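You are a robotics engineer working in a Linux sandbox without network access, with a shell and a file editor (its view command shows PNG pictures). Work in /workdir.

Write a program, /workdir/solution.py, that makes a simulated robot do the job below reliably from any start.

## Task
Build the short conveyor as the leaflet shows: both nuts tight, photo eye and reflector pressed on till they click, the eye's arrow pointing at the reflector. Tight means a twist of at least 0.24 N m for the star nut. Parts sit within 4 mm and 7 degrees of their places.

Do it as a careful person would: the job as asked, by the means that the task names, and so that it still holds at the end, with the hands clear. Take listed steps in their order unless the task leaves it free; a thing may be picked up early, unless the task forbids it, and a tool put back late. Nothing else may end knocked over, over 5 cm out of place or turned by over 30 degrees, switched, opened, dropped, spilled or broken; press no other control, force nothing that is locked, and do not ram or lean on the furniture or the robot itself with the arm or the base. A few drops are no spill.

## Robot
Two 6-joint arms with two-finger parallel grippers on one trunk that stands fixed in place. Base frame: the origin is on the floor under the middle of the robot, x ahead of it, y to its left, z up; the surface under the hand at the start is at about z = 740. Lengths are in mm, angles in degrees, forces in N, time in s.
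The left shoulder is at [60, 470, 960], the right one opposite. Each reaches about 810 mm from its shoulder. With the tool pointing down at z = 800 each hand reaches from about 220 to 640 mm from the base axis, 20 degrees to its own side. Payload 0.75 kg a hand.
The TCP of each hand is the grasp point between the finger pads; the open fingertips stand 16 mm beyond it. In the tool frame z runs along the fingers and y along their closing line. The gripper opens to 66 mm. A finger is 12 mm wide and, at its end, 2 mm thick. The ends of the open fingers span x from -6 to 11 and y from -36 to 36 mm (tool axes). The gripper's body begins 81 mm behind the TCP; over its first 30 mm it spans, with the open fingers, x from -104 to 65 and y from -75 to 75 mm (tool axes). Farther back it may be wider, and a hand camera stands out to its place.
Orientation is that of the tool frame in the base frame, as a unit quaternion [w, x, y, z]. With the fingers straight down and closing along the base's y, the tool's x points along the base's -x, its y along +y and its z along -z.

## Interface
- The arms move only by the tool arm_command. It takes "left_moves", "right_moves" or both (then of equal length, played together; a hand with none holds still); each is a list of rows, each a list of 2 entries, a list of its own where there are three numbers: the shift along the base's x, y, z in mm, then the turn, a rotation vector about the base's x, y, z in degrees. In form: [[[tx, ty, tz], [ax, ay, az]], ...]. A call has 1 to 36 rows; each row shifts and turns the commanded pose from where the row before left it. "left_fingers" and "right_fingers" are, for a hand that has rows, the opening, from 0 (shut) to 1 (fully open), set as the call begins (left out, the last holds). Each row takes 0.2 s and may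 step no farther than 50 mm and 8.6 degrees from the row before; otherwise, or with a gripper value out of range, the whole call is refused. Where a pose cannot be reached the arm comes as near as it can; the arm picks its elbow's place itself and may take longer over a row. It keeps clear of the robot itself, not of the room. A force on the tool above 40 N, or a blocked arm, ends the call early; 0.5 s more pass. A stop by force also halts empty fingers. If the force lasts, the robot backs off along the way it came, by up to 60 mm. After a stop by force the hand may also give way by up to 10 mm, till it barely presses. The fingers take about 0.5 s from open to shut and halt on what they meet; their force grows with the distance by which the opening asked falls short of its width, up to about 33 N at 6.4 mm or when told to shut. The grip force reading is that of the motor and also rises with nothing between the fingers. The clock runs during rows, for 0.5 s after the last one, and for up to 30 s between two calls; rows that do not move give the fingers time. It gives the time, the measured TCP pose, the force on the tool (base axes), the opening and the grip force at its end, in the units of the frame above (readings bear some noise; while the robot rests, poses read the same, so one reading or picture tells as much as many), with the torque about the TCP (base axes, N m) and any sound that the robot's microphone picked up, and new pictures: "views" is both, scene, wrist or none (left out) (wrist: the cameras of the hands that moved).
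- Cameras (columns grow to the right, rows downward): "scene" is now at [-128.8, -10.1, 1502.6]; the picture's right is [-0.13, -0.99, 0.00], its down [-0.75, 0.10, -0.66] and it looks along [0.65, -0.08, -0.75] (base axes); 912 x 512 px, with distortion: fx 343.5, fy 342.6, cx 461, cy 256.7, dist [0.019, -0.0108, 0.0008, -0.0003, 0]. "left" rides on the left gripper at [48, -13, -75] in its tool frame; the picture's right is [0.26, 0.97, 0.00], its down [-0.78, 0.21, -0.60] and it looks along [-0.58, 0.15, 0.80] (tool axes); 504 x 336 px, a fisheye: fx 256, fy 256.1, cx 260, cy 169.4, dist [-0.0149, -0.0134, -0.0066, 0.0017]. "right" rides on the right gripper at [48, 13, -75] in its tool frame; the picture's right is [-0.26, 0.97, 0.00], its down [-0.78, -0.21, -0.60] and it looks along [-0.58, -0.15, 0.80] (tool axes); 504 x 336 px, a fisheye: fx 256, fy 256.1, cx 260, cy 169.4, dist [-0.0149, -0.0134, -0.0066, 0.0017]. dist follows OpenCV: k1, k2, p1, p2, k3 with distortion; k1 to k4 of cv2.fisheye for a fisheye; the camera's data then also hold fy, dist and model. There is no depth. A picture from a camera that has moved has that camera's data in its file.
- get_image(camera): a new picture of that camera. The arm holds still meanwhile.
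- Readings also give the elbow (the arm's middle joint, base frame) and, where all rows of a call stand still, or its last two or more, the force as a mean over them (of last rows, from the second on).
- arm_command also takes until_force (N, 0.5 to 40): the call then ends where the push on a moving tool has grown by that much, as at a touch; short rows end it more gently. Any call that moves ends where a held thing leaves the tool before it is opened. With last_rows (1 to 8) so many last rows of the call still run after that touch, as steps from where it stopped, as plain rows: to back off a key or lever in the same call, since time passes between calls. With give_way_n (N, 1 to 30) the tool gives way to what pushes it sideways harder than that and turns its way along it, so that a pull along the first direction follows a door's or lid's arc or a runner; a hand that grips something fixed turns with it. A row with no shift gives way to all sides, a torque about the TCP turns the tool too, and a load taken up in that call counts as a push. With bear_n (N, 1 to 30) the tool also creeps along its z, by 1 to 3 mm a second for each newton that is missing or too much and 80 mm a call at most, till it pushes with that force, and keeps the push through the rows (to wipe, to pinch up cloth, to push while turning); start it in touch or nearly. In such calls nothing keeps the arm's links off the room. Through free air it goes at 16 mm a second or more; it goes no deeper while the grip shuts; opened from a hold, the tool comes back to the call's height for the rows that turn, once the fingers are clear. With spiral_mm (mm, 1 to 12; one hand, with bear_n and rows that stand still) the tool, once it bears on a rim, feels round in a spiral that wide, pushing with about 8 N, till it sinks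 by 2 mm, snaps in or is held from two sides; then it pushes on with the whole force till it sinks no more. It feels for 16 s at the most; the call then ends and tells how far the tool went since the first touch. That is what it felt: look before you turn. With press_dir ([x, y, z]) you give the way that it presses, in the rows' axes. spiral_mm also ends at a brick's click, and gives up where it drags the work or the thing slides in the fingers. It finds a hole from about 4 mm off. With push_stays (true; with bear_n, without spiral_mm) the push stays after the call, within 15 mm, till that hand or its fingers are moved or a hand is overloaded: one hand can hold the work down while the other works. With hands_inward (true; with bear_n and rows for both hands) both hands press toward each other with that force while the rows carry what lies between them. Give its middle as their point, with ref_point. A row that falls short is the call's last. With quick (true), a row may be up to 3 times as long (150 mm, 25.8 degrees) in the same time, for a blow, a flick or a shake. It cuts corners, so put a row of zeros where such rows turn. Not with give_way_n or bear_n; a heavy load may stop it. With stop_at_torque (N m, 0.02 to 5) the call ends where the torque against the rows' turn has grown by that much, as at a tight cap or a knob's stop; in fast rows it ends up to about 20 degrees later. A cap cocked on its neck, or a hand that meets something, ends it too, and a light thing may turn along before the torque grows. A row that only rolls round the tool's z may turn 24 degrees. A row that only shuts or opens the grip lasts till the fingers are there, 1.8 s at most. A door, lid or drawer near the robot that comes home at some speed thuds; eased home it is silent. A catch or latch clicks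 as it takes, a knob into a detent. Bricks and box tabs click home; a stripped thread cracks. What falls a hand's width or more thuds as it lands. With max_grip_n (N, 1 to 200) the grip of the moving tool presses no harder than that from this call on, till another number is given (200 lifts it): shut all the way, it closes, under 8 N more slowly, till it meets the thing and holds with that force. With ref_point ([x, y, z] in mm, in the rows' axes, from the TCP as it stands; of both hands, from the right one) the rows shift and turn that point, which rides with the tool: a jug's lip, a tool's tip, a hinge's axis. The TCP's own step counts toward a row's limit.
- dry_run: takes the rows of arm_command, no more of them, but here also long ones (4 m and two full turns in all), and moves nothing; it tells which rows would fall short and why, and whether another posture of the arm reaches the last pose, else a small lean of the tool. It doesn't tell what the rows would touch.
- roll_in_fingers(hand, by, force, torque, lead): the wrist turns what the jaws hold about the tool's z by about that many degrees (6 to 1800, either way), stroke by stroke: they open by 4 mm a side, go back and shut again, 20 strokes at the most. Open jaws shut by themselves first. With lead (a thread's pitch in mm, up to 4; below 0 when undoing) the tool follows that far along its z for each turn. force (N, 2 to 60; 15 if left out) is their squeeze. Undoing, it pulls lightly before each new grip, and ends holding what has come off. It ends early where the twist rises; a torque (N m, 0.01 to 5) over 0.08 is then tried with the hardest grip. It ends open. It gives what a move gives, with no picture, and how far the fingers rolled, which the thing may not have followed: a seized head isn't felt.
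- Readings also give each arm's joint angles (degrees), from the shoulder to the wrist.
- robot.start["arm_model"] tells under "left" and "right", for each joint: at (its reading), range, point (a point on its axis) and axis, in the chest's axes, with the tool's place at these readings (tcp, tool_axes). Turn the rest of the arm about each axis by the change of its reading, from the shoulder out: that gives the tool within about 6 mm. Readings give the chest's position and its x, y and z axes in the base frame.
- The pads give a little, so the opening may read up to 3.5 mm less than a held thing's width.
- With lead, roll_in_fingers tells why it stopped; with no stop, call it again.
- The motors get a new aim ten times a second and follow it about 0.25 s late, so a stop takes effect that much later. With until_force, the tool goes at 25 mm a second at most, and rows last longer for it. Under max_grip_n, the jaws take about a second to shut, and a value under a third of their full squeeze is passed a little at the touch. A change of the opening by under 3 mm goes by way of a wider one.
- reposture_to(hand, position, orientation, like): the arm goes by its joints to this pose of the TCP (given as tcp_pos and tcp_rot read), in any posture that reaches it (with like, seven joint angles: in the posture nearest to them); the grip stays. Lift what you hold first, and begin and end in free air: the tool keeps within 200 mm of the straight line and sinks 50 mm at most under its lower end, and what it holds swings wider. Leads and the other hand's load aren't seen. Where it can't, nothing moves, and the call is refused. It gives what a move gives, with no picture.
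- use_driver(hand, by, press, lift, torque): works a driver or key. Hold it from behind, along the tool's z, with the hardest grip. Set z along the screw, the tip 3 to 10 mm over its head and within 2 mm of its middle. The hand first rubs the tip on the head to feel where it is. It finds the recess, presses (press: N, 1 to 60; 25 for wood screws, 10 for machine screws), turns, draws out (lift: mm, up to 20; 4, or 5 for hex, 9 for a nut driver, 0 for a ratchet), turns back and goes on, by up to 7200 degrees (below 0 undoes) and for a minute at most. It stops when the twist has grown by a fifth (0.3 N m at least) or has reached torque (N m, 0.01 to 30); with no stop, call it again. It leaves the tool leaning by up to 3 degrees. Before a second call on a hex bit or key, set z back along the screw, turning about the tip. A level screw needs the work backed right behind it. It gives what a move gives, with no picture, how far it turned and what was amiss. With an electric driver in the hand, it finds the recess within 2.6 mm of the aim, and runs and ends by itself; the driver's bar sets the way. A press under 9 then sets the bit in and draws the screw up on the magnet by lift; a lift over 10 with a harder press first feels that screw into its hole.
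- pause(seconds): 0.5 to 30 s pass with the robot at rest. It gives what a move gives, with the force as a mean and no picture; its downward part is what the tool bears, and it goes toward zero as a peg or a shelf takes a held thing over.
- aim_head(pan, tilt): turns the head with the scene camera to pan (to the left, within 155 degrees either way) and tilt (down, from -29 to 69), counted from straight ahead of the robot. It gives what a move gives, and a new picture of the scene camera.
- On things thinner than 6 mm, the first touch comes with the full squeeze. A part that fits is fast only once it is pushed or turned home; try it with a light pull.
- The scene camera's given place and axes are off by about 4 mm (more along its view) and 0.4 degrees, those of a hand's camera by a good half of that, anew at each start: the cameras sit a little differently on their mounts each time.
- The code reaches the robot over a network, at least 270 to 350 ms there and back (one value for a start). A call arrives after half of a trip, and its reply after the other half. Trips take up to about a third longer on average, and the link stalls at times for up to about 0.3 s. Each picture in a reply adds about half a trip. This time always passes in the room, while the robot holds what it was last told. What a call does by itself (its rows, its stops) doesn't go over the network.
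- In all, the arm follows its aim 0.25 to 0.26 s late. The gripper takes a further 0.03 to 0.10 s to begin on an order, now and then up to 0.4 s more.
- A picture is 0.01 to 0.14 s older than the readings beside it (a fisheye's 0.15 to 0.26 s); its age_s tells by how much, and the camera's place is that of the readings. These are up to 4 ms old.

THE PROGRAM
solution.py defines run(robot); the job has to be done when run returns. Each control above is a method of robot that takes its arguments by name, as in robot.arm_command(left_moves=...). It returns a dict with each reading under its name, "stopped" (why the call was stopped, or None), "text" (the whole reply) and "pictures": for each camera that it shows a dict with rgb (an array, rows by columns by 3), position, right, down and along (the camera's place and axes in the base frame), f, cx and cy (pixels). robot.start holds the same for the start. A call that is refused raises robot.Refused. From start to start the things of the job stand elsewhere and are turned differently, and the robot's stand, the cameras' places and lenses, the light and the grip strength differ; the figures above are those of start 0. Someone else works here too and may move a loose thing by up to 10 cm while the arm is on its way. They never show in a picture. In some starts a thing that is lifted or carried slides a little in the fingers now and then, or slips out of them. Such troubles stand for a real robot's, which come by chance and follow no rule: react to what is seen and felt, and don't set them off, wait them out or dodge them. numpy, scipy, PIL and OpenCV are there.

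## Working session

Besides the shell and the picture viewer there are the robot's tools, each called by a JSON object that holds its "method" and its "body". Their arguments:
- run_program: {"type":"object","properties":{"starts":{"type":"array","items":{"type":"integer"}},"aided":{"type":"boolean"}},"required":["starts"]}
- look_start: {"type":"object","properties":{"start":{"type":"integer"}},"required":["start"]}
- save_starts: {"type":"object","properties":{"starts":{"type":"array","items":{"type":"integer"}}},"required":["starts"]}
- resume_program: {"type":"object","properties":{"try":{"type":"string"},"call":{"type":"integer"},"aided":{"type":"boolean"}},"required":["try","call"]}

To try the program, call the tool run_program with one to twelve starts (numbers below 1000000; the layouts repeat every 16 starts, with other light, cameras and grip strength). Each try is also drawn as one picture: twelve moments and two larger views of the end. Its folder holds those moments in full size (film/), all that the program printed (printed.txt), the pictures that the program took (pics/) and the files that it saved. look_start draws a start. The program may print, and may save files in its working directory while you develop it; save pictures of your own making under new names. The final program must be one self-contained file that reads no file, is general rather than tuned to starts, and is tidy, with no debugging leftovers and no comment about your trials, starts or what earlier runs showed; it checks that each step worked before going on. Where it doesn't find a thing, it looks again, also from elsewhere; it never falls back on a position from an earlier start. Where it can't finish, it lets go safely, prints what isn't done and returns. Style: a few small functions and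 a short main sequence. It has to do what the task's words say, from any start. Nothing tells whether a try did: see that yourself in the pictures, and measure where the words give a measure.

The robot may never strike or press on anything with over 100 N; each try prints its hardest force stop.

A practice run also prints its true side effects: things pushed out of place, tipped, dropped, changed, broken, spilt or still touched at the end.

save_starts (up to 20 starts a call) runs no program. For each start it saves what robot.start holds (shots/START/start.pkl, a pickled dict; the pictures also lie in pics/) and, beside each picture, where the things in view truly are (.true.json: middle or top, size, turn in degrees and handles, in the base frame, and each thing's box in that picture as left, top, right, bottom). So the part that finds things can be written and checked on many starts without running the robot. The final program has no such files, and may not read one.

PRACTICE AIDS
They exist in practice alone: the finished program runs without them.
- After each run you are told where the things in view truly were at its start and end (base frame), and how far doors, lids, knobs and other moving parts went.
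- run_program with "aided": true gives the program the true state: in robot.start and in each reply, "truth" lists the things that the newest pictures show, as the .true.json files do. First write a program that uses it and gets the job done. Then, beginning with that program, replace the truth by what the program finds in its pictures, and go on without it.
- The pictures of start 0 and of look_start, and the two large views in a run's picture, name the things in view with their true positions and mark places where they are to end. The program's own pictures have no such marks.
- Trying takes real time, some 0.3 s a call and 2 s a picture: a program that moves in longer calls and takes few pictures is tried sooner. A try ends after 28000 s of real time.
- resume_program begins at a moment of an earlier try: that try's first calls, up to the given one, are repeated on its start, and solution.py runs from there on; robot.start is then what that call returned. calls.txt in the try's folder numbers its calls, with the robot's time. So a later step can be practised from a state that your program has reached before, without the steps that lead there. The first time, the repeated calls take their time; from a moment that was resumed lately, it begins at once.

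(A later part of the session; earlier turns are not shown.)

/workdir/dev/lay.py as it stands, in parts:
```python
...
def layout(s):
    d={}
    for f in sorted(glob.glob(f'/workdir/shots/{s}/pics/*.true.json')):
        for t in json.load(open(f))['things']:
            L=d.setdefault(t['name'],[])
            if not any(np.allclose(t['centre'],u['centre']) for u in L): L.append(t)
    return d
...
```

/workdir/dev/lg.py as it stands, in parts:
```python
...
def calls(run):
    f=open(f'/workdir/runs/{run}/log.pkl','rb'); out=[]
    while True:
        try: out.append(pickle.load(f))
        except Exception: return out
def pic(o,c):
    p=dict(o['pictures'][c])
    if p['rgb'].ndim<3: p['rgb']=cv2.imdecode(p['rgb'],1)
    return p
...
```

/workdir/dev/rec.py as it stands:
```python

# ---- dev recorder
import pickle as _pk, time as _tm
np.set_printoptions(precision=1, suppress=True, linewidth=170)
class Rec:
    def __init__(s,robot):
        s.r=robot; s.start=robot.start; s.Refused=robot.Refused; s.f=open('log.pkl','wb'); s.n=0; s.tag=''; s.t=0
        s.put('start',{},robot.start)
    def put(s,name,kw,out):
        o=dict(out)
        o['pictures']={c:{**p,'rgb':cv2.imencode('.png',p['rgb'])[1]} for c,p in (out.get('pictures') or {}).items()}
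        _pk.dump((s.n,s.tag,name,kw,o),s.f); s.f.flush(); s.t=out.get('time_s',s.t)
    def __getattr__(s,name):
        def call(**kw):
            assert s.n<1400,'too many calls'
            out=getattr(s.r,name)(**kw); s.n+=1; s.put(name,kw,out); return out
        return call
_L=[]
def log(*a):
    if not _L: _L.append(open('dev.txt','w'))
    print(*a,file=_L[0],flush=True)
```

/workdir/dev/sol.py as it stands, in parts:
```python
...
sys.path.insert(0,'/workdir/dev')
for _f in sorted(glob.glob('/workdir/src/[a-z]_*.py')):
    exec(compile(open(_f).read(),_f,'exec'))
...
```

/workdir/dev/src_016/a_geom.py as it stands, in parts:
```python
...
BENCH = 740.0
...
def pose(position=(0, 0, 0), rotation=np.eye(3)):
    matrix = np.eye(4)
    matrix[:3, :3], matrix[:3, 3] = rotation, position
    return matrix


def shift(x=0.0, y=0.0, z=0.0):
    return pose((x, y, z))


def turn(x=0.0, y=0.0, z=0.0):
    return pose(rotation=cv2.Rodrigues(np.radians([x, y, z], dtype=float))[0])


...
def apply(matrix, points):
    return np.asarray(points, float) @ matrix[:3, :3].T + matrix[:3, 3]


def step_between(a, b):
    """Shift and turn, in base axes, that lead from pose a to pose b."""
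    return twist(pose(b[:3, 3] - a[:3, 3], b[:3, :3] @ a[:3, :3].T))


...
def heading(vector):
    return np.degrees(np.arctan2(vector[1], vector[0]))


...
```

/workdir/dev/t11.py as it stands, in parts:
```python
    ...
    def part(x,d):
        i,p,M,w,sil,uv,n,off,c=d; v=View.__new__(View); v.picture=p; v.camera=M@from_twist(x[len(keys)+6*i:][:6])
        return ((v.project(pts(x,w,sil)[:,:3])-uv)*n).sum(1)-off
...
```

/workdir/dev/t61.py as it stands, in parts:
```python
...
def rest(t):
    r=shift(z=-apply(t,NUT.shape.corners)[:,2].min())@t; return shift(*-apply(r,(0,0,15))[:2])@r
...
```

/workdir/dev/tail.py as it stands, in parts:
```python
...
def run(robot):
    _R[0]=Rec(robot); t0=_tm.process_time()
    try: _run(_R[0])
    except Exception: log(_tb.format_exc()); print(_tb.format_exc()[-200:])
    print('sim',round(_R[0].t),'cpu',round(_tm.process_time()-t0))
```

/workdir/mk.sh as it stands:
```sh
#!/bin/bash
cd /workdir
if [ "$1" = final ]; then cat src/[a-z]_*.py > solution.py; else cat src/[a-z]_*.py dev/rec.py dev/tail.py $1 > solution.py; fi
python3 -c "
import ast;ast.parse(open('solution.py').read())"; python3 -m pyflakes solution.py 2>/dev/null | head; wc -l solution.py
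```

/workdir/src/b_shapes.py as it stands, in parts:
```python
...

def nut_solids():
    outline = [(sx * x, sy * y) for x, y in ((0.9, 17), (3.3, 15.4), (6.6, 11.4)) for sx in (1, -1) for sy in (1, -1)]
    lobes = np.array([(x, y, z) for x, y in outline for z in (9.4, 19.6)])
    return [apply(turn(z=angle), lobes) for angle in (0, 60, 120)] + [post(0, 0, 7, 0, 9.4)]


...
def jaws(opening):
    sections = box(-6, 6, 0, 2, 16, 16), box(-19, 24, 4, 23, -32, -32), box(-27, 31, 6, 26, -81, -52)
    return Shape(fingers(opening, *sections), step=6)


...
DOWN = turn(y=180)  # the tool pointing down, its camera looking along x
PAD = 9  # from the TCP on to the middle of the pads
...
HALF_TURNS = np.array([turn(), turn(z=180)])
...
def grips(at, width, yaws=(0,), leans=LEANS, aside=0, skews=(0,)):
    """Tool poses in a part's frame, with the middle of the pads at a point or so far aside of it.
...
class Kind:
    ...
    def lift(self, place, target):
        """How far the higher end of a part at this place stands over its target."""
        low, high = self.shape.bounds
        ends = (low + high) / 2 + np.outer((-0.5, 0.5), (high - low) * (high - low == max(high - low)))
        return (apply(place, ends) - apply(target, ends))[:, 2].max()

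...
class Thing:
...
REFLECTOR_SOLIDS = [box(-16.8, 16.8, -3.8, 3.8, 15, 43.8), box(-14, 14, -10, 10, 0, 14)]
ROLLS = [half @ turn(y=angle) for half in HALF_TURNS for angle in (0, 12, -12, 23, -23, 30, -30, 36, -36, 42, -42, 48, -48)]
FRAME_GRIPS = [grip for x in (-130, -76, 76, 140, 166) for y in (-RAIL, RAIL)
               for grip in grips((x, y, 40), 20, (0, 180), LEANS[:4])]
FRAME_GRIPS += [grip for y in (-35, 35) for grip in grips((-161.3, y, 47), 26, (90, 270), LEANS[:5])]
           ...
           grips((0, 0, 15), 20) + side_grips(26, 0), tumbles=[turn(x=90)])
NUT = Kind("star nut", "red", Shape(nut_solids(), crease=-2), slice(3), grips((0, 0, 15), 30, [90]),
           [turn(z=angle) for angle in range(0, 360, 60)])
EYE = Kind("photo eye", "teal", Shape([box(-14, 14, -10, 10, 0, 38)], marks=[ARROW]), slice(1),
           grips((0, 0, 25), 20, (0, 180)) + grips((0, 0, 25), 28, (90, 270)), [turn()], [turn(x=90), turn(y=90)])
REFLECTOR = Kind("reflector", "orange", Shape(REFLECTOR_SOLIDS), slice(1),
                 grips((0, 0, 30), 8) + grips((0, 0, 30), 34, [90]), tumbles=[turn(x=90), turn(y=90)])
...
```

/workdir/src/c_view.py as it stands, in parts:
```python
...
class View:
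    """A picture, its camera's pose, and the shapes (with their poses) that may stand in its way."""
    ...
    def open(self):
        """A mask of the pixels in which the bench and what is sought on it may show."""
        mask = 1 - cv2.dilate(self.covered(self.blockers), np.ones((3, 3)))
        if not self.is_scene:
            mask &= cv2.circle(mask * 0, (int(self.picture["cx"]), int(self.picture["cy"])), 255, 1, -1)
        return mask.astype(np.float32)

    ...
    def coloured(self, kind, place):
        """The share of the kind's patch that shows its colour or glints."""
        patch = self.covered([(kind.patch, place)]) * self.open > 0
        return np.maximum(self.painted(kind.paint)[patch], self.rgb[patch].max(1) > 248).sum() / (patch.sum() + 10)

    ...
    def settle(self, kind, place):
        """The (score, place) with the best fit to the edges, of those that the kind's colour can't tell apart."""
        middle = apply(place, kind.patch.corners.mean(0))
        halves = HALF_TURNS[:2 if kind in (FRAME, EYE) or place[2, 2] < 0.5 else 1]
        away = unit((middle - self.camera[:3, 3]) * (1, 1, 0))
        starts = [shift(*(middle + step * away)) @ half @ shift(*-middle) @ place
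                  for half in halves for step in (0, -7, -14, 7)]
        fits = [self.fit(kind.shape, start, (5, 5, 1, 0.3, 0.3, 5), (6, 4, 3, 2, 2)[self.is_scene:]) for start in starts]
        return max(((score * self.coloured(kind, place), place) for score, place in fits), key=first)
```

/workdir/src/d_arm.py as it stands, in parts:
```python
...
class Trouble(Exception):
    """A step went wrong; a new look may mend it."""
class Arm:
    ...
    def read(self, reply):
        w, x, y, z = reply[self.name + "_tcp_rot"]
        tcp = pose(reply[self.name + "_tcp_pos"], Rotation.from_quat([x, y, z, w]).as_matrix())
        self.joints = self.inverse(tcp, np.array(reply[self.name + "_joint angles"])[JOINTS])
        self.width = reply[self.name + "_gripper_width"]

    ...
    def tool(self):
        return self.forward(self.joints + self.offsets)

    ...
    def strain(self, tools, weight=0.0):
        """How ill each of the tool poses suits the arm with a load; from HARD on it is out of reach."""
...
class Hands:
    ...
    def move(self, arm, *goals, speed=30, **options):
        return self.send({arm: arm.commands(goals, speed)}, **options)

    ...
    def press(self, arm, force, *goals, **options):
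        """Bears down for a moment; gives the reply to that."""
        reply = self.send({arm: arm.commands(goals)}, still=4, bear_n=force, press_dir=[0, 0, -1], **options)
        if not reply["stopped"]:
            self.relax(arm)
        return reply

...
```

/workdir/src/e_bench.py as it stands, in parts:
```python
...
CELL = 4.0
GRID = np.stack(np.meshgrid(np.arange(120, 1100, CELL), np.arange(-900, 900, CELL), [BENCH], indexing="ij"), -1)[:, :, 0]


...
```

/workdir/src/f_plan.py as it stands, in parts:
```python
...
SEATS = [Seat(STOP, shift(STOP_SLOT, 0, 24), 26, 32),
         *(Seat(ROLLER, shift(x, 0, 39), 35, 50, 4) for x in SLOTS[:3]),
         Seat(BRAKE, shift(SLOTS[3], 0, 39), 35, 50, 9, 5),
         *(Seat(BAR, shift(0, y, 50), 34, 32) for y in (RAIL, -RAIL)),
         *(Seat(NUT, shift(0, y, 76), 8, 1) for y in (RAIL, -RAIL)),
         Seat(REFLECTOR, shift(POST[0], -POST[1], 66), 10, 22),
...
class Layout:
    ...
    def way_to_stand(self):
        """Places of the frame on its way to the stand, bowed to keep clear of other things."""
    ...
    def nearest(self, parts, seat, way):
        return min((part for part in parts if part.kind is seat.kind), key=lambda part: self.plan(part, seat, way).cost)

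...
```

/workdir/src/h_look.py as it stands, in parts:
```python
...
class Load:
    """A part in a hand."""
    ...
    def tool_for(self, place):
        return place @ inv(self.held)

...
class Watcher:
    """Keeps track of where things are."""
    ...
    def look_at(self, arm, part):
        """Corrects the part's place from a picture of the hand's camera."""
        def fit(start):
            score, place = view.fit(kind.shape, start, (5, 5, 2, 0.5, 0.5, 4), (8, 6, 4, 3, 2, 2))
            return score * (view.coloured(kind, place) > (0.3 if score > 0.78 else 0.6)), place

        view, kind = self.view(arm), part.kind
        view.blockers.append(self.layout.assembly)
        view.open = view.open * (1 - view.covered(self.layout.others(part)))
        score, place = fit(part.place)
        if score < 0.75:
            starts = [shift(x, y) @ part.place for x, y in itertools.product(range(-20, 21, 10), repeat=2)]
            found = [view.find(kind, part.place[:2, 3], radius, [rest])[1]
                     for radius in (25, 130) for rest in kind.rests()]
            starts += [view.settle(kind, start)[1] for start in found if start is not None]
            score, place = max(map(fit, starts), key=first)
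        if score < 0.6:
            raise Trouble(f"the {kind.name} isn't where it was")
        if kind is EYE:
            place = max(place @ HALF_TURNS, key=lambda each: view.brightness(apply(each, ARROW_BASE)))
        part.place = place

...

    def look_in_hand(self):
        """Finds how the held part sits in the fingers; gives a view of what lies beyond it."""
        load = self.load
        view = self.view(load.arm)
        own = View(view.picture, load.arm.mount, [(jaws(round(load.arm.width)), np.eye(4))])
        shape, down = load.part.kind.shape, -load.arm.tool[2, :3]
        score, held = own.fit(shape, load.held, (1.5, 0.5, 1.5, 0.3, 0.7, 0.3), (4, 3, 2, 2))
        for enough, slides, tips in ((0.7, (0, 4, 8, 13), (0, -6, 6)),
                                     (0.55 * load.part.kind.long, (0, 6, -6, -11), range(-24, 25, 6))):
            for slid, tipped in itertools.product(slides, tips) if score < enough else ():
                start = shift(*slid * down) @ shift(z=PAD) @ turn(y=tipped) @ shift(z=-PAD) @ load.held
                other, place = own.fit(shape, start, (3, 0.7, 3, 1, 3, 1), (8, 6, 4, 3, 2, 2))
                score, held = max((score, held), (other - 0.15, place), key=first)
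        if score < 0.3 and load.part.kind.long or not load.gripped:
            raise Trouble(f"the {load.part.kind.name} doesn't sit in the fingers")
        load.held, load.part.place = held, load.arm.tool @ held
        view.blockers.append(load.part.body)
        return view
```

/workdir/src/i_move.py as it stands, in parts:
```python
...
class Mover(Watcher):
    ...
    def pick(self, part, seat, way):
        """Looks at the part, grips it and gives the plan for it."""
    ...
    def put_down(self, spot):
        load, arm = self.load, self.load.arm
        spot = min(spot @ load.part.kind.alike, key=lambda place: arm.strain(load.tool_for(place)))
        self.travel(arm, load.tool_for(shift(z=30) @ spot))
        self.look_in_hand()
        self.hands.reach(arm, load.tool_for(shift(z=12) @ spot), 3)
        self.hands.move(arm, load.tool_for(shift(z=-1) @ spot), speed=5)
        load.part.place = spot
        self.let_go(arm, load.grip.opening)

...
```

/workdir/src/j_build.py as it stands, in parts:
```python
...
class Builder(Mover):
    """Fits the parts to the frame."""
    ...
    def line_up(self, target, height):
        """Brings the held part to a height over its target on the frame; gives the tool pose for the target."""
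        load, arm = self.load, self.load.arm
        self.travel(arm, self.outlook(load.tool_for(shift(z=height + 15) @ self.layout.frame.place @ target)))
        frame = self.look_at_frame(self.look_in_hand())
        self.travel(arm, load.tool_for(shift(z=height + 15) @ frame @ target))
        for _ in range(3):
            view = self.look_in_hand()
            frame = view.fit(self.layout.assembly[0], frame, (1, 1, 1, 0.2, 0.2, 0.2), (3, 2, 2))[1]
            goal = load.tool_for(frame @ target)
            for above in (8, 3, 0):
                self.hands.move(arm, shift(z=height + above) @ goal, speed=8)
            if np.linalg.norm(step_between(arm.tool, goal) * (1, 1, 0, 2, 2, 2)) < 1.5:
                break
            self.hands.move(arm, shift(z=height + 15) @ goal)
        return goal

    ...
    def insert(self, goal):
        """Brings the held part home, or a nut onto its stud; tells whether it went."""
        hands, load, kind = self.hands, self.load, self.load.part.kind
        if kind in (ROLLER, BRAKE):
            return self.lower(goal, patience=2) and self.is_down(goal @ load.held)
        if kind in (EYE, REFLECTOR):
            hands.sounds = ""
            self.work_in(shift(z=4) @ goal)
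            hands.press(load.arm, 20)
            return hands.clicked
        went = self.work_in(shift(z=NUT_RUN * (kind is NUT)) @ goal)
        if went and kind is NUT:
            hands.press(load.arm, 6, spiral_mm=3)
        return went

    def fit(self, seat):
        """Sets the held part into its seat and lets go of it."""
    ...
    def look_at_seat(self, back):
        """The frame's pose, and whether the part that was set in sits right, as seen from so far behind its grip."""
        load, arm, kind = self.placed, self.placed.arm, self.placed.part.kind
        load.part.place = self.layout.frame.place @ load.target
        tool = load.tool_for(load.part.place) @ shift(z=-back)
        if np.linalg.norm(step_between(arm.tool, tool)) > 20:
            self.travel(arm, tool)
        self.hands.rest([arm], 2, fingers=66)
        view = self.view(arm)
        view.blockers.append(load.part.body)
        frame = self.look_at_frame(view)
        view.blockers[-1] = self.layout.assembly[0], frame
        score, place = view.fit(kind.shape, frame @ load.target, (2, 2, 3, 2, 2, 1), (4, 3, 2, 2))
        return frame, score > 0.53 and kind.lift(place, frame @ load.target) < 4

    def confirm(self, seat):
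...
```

```bash
cd /workdir && cat dev/ed.py && cp -r src dev/src_019 && cat > /tmp/e1.py <<'E'
def sub(f,a,b):
    p='/workdir/src/'+f; s=open(p).read(); assert s.count(a)==1,(f,a,s.count(a)); open(p,'w').write(s.replace(a,b))
sub('c_view.py','''        fits = [self.fit(kind.shape, start, (5, 5, 1, 0.3, 0.3, 5), (6, 4, 3, 2, 2)[self.is_scene:]) for start in starts]
        return max(((score * self.coloured(kind, place), place) for score, place in fits), key=first)
''','''        reaches = (4, 3, 2, 2) if self.is_scene else (6, 4, 3, 2, 2)
        fits = [self.fit(kind.shape, start, (5, 5, 1, 0.3, 0.3, 5), reaches) for start in starts]
        return max(((score * self.coloured(kind, place), place) for score, place in fits), key=first)

    def settle_nut(self, place):
        """The (score, place) of a nut about here, which stands on its hub or lies tipped onto its star's rim."""
        def lying(star, yaw, tilt):
            return shift(*star) @ turn(z=yaw) @ turn(x=tilt) @ shift(z=-STAR)

        star, ways = apply(place, (0, 0, STAR)), [(0, 0), *((yaw, TIPPED) for yaw in range(0, 360, 30))]
        starts = [lying(star, *way) @ turn(z=spin) for way in ways for spin in (0, 15, 30, 45)]
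        score, place = max((self.fit(NUT.shape, start, (5, 5, 4, 3, 3, 10)) for start in starts), key=first)
        way = (heading(place[:3, 0]), 0) if place[2, 2] > 0.93 else (heading(place[:3, 2]) + 90, TIPPED)
        return score, lying(apply(place, (0, 0, STAR)), *way)
''')
sub('b_shapes.py','''def nut_solids():
''','''STAR, TIPPED = 15, 37  # the height of a nut's star, and its tilt when it lies on the star's rim


def nut_solids():
''')
sub('b_shapes.py','grips((0, 0, 15), 30, [90])','grips((0, 0, STAR), 30, [90])')
sub('b_shapes.py','''ROLLS = [half @ turn(y=angle) for half in HALF_TURNS for angle in (0, 12, -12, 23, -23, 30, -30, 36, -36, 42, -42, 48, -48)]
''','''ROLLS = [half @ turn(y=angle) for half in HALF_TURNS
         for angle in (0, 12, -12, 23, -23, 30, -30, 36, -36, 42, -42, 48, -48)]
''')
sub('e_bench.py','''GRID = np.stack(np.meshgrid(np.arange(120, 1100, CELL), np.arange(-900, 900, CELL), [BENCH], indexing="ij"), -1)[:, :, 0]
''','''GRID = np.stack(np.broadcast_arrays(np.arange(120, 1100, CELL)[:, None], np.arange(-900, 900, CELL), BENCH), -1)
''')
sub('h_look.py','''            score, place = max(map(fit, starts), key=first)
        if score < 0.6:
''','''            score, place = max(map(fit, starts), key=first)
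        if kind is NUT and score:
            score, place = view.settle_nut(place)
        if score < 0.6:
''')
s=open('/workdir/src/h_look.py').read(); i=s.index('    def look_in_hand')
open('/workdir/src/h_look.py','w').write(s[:i]+'''    def look_in_hand(self):
        """Finds how the held part sits in the fingers; gives a view of what lies beyond it."""
        def fit(slid, tipped, spread, reaches):
            start = shift(*slid * down) @ shift(z=PAD) @ turn(y=tipped) @ shift(z=-PAD) @ load.held
            spins, spread = (range(-30, 30, 10), (*spread[:5], 4)) if kind is NUT else ([0], spread)
            return max((own.fit(kind.shape, start @ turn(z=spin), spread, reaches) for spin in spins), key=first)

        load, kind, view = self.load, self.load.part.kind, self.view(self.load.arm)
        own, down = View(view.picture, load.arm.mount, [(jaws(round(load.arm.width)), pose())]), -load.arm.tool[2, :3]
        score, held = fit(0, 0, (1.5, 0.5, 1.5, 0.3, 0.7, 0.3), (4, 3, 2, 2))
        for enough, slides, tips in ((0.7, (0, 4, 8, 13), (0, -6, 6)),
                                     (0.55 * (kind.long or kind is NUT), (0, 6, -6, -11), range(-30, 31, 6))):
            for slid, tipped in itertools.product(slides, tips) if score < enough else ():
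                other, place = fit(slid, tipped, (3, 0.7, 3, 1, 3, 1), (8, 6, 4, 3, 2, 2))
                score, held = max((score, held), (other - 0.15, place), key=first)
        if score < 0.3 and kind.long or not load.gripped:
            raise Trouble(f"the {kind.name} doesn't sit in the fingers")
        load.held, load.part.place = held, load.arm.tool @ held
        view.blockers.append(load.part.body)
        return view


''')
sub('i_move.py','''        self.hands.move(arm, load.tool_for(shift(z=-1) @ spot), speed=5)
''','''        slid = np.clip((load.tool_for(spot) - spot @ load.grip.hold)[2, 3], 0, 10)
        self.hands.move(arm, load.tool_for(shift(z=-1 - slid / 2) @ spot), speed=5)
''')
sub('j_build.py','''            goal = load.tool_for(frame @ target)
            for above''','''            goal = load.tool_for(frame @ target)
            if load.part.kind is NUT and load.held[2, 2] > -0.985:
                load.target = None
                raise Trouble("the star nut sits askew in the fingers")
            for above''')
sub('j_build.py','''            hands.press(load.arm, 6, spiral_mm=3)
        return went
''','''            hands.press(load.arm, 6, spiral_mm=3)
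            return np.linalg.norm((load.arm.tool - goal)[:2, 3]) < 6.5
        return went
''')
sub('j_build.py','''        for _ in range(3):
            if self.insert(self.line_up(shift(z=seat.drop) @ load.target, seat.depth - seat.drop + 3)):
''','''        for aside in (0, 1.5, -1.5) if seat.kind.raised else (0, 0, 0):
            if self.insert(self.line_up(shift(0, aside, seat.drop) @ load.target, seat.depth - seat.drop + 3)):
''')
sub('j_build.py','''        return frame, score > 0.53 and kind.lift(place, frame @ load.target) < 4
''','''        shows = score > 0.53 or not kind.long and view.coloured(kind, place) > 0.6
        return frame, shows and kind.lift(place, frame @ load.target) < 4
''')
E
python3 /tmp/e1.py && cat > dev/t62.py <<'E'
import os; os.environ['OMP_NUM_THREADS']=os.environ['OPENBLAS_NUM_THREADS']='1'
exec(open('/workdir/dev/sol.py').read())
import re, multiprocessing as mp, types
cv2.setNumThreads(1)
def job(run):
    L=open(f'/workdir/runs/{run}/dev.txt').read(); C=calls(run); out=[]; hand_=[]; seat=[]
    for n in re.findall(r'>look_at #(\d+) t\d+ \w+ star nut',L)[:10]:
        n=int(n)+1; o=C[n][4]
        cam,place,P,sc,tag,_=max((pickle.load(open(f,'rb')) for f in glob.glob(f'/workdir/runs/{run}/ov/{n:04d}_*.pkl')),key=lambda d:d[3])
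        T=[t for t in o['truth'] if 'nut' in t['name'] and np.linalg.norm(t['centre']-P[:3,3])<30]
        if not T or T[0]['centre'][2]>756: continue
        s,Q=View(pic(o,list(o['pictures'])[0]),cam).settle_nut(P)
        out.append((T[0]['tilt']>20,Q[2,2]<.9,s,*(Q-P)[:3,3]))
    for n in re.findall(r'>look_in_hand #(\d+) t\d+\n(?: +fit.*\n)+ +T star nut',L):
        n=int(n)+1; o=C[n][4]; h=list(o['pictures'])[0]
        cam,place,P,sc,tag,_=pickle.load(open(f'/workdir/runs/{run}/ov/{n:04d}_0.pkl','rb'))
        arm=types.SimpleNamespace(mount=cam,width=o[h+'_gripper_width'],tool=DOWN)
        w=Watcher.__new__(Watcher); w.load=Load(arm,Thing(NUT,pose()),NUT.grips[5],place,None); w.view=lambda a: View(pic(o,h),cam)
        w.look_in_hand(); H=w.load.held; s=View(pic(o,h),cam,[(jaws(round(arm.width)),pose())]).fit(NUT.shape,H,[.01]*6,[2])[0]
        hand_.append((sc,s,*step_between(place@shift(z=15),H@shift(z=15)),int(run.split('start')[1]),n))
    for n,k in re.findall(r'fit (\d+)_(\d+) .*\n(?: +lift.*\n)? +verdict.*\n +T (?:photo eye|reflector)',L):
        o=C[int(n)][4]; cam,place,P,sc,tag,_=pickle.load(open(f'/workdir/runs/{run}/ov/{n}_{k}.pkl','rb'))
        v=View(pic(o,list(o['pictures'])[0]),cam); seat.append((round(sc,2),round(max(v.coloured(EYE,P),v.coloured(REFLECTOR,P)),2)))
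    return out,hand_,seat
R=mp.Pool().map(job,[r.split('/')[-2] for r in glob.glob('/workdir/runs/019_start*/log.pkl')])
A=np.array(sum([r[0] for r in R],[])); print(len(A),'wrong',(A[:,0]!=A[:,1]).sum(),'score pct',np.percentile(A[:,2],[0,5,50]),'moved',np.abs(A[A[:,0]==0,3:]).max(0))
B=np.array(sum([r[1] for r in R],[])); print(len(B),np.percentile(B[:,:8],[0,10,50,90,100],axis=0)); print(B[(B[:,1]<.65)|(np.abs(B[:,2:7]).max(1)>3)])
print(np.array(sum([r[2] for r in R],[])).T)
E
python3 dev/t62.py
```

```text
def sub(p,*pairs):
    p='/workdir/'+('' if '/' in p else 'src/')+p; s=open(p).read()
    for a,b in zip(pairs[::2],pairs[1::2]):
        assert a in s,(p,a)
        s=s.replace(a,b)
    open(p,'w').write(s)
def between(p,a,b,new):
    p='/workdir/'+('' if '/' in p else 'src/')+p; s=open(p).read(); i=s.index(a); j=s.index(b,i) if b else len(s)
    open(p,'w').write(s[:i]+new+s[j:])
102 wrong 0 score pct [0.71 0.85 0.94] moved [0.64 0.74 2.04]
76 [[  0.17   0.51  -1.17  -0.29  -2.38  -1.75 -29.92 -12.87]
 [  0.46   0.64  -0.57  -0.08  -0.64  -0.01  -0.14  -0.53]
 [  0.74   0.8    0.02   0.03  -0.08   0.    -0.01   0.04]
 [  0.89   0.91   0.66   0.15   0.25   0.02   0.01   0.36]
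 [  0.98   0.97   1.51   0.56   4.55   0.23   0.13  11.15]]
[[  0.67   0.63   0.61   0.06   0.34   0.01  -0.03   0.26 114.   584.  ]
 [  0.57   0.6    0.07   0.07   0.04   0.01  -0.01   0.35 114.   588.  ]
 [  0.64   0.82  -0.77   0.35   0.2    0.18  -5.53   0.37 107.    73.  ]
 [  0.27   0.72   0.07   0.02   4.55  -1.31  -5.95 -11.92 107.    95.  ]
 [  0.67   0.75  -0.89   0.15   0.64   0.07  -5.52  -0.17 107.   473.  ]
 [  0.49   0.64   0.35   0.04   0.02   0.01  -0.02 -12.87   6.   453.  ]
 [  0.59   0.62  -0.19   0.09   0.07   0.01   0.     0.36 102.   431.  ]
 [  0.36   0.69   0.76  -0.29  -1.43  -0.4  -29.92  -1.26 111.   485.  ]
 [  0.43   0.76   0.42  -0.29  -1.33  -0.37 -29.85  -1.12 111.   489.  ]
 [  0.54   0.52   0.04   0.01  -0.06  -0.    -0.04  -0.16 111.   592.  ]
 [  0.67   0.6    0.01   0.03  -0.02   0.    -0.    -0.36 105.   487.  ]
 [  0.5    0.51   0.71  -0.07   0.04  -0.    -0.07   0.41 110.   139.  ]
 [  0.66   0.64   0.3    0.01  -0.24  -0.    -0.03  -0.08 110.   558.  ]
 [  0.61   0.61  -0.11   0.09   0.07   0.01   0.     0.19 108.   503.  ]]
[[0.79 0.7  0.79 0.93 0.78 0.97 0.78 0.91 0.81 0.67 0.77 0.98 0.77 0.49 0.53 0.59 0.8  0.97 0.53 0.71 0.76 0.78 0.91]
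 [0.76 0.87 0.84 0.84 0.86 0.91 0.86 0.88 0.86 0.74 0.88 0.84 0.84 0.76 0.78 0.8  0.88 0.91 0.79 0.7  0.79 0.75 0.81]]
```

```bash
cd /workdir && cat > dev/x_top.py <<'E'

_S=int(_os.getcwd().split('start')[-1]); _gr=Builder.get_ready
def _gr2(self,pan):
    _gr(self,pan); done=[]
    for kind,a in {120:[(NUT,33),(EYE,40)],121:[(NUT,-33),(REFLECTOR,40)],122:[(NUT,33),(NUT,-33)]}.get(_S,[]):
        seat=[s for s in SEATS if s.kind is kind][0]; way=self.layout.way_to_stand()
        part=self.layout.nearest([p for p in self.layout.parts if p not in done],seat,way); done.append(part)
        plan=self.pick(part,seat,way); spot=part.place; ax=self.load.grip.hold[:3,1]
        self.put_down(min((spot@shift(z=5 if kind is NUT else 11)@turn(*ax*a*s) for s in (1,-1)),key=lambda p:plan.arm.strain(self.load.tool_for(p))))
        part.place=spot
Builder.get_ready=_gr2
_drop={123:[1,3],124:[7,8,9,10],125:[0,4,5],126:[7,8,9,10]}.get(_S,[]); _ft=Builder.fit
def _ft2(self,seat):
    if SEATS.index(seat) in _drop:
        _drop.remove(SEATS.index(seat)); arm=self.load.arm
        self.hands.move(arm,shift(z=85)@arm.tool); self.hands.rest([arm],3,fingers=66); raise Trouble('TEST drop')
    return _ft(self,seat)
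Builder.fit=_ft2
E
./mk.sh dev/x_top.py
```

```text
1840 solution.py
```

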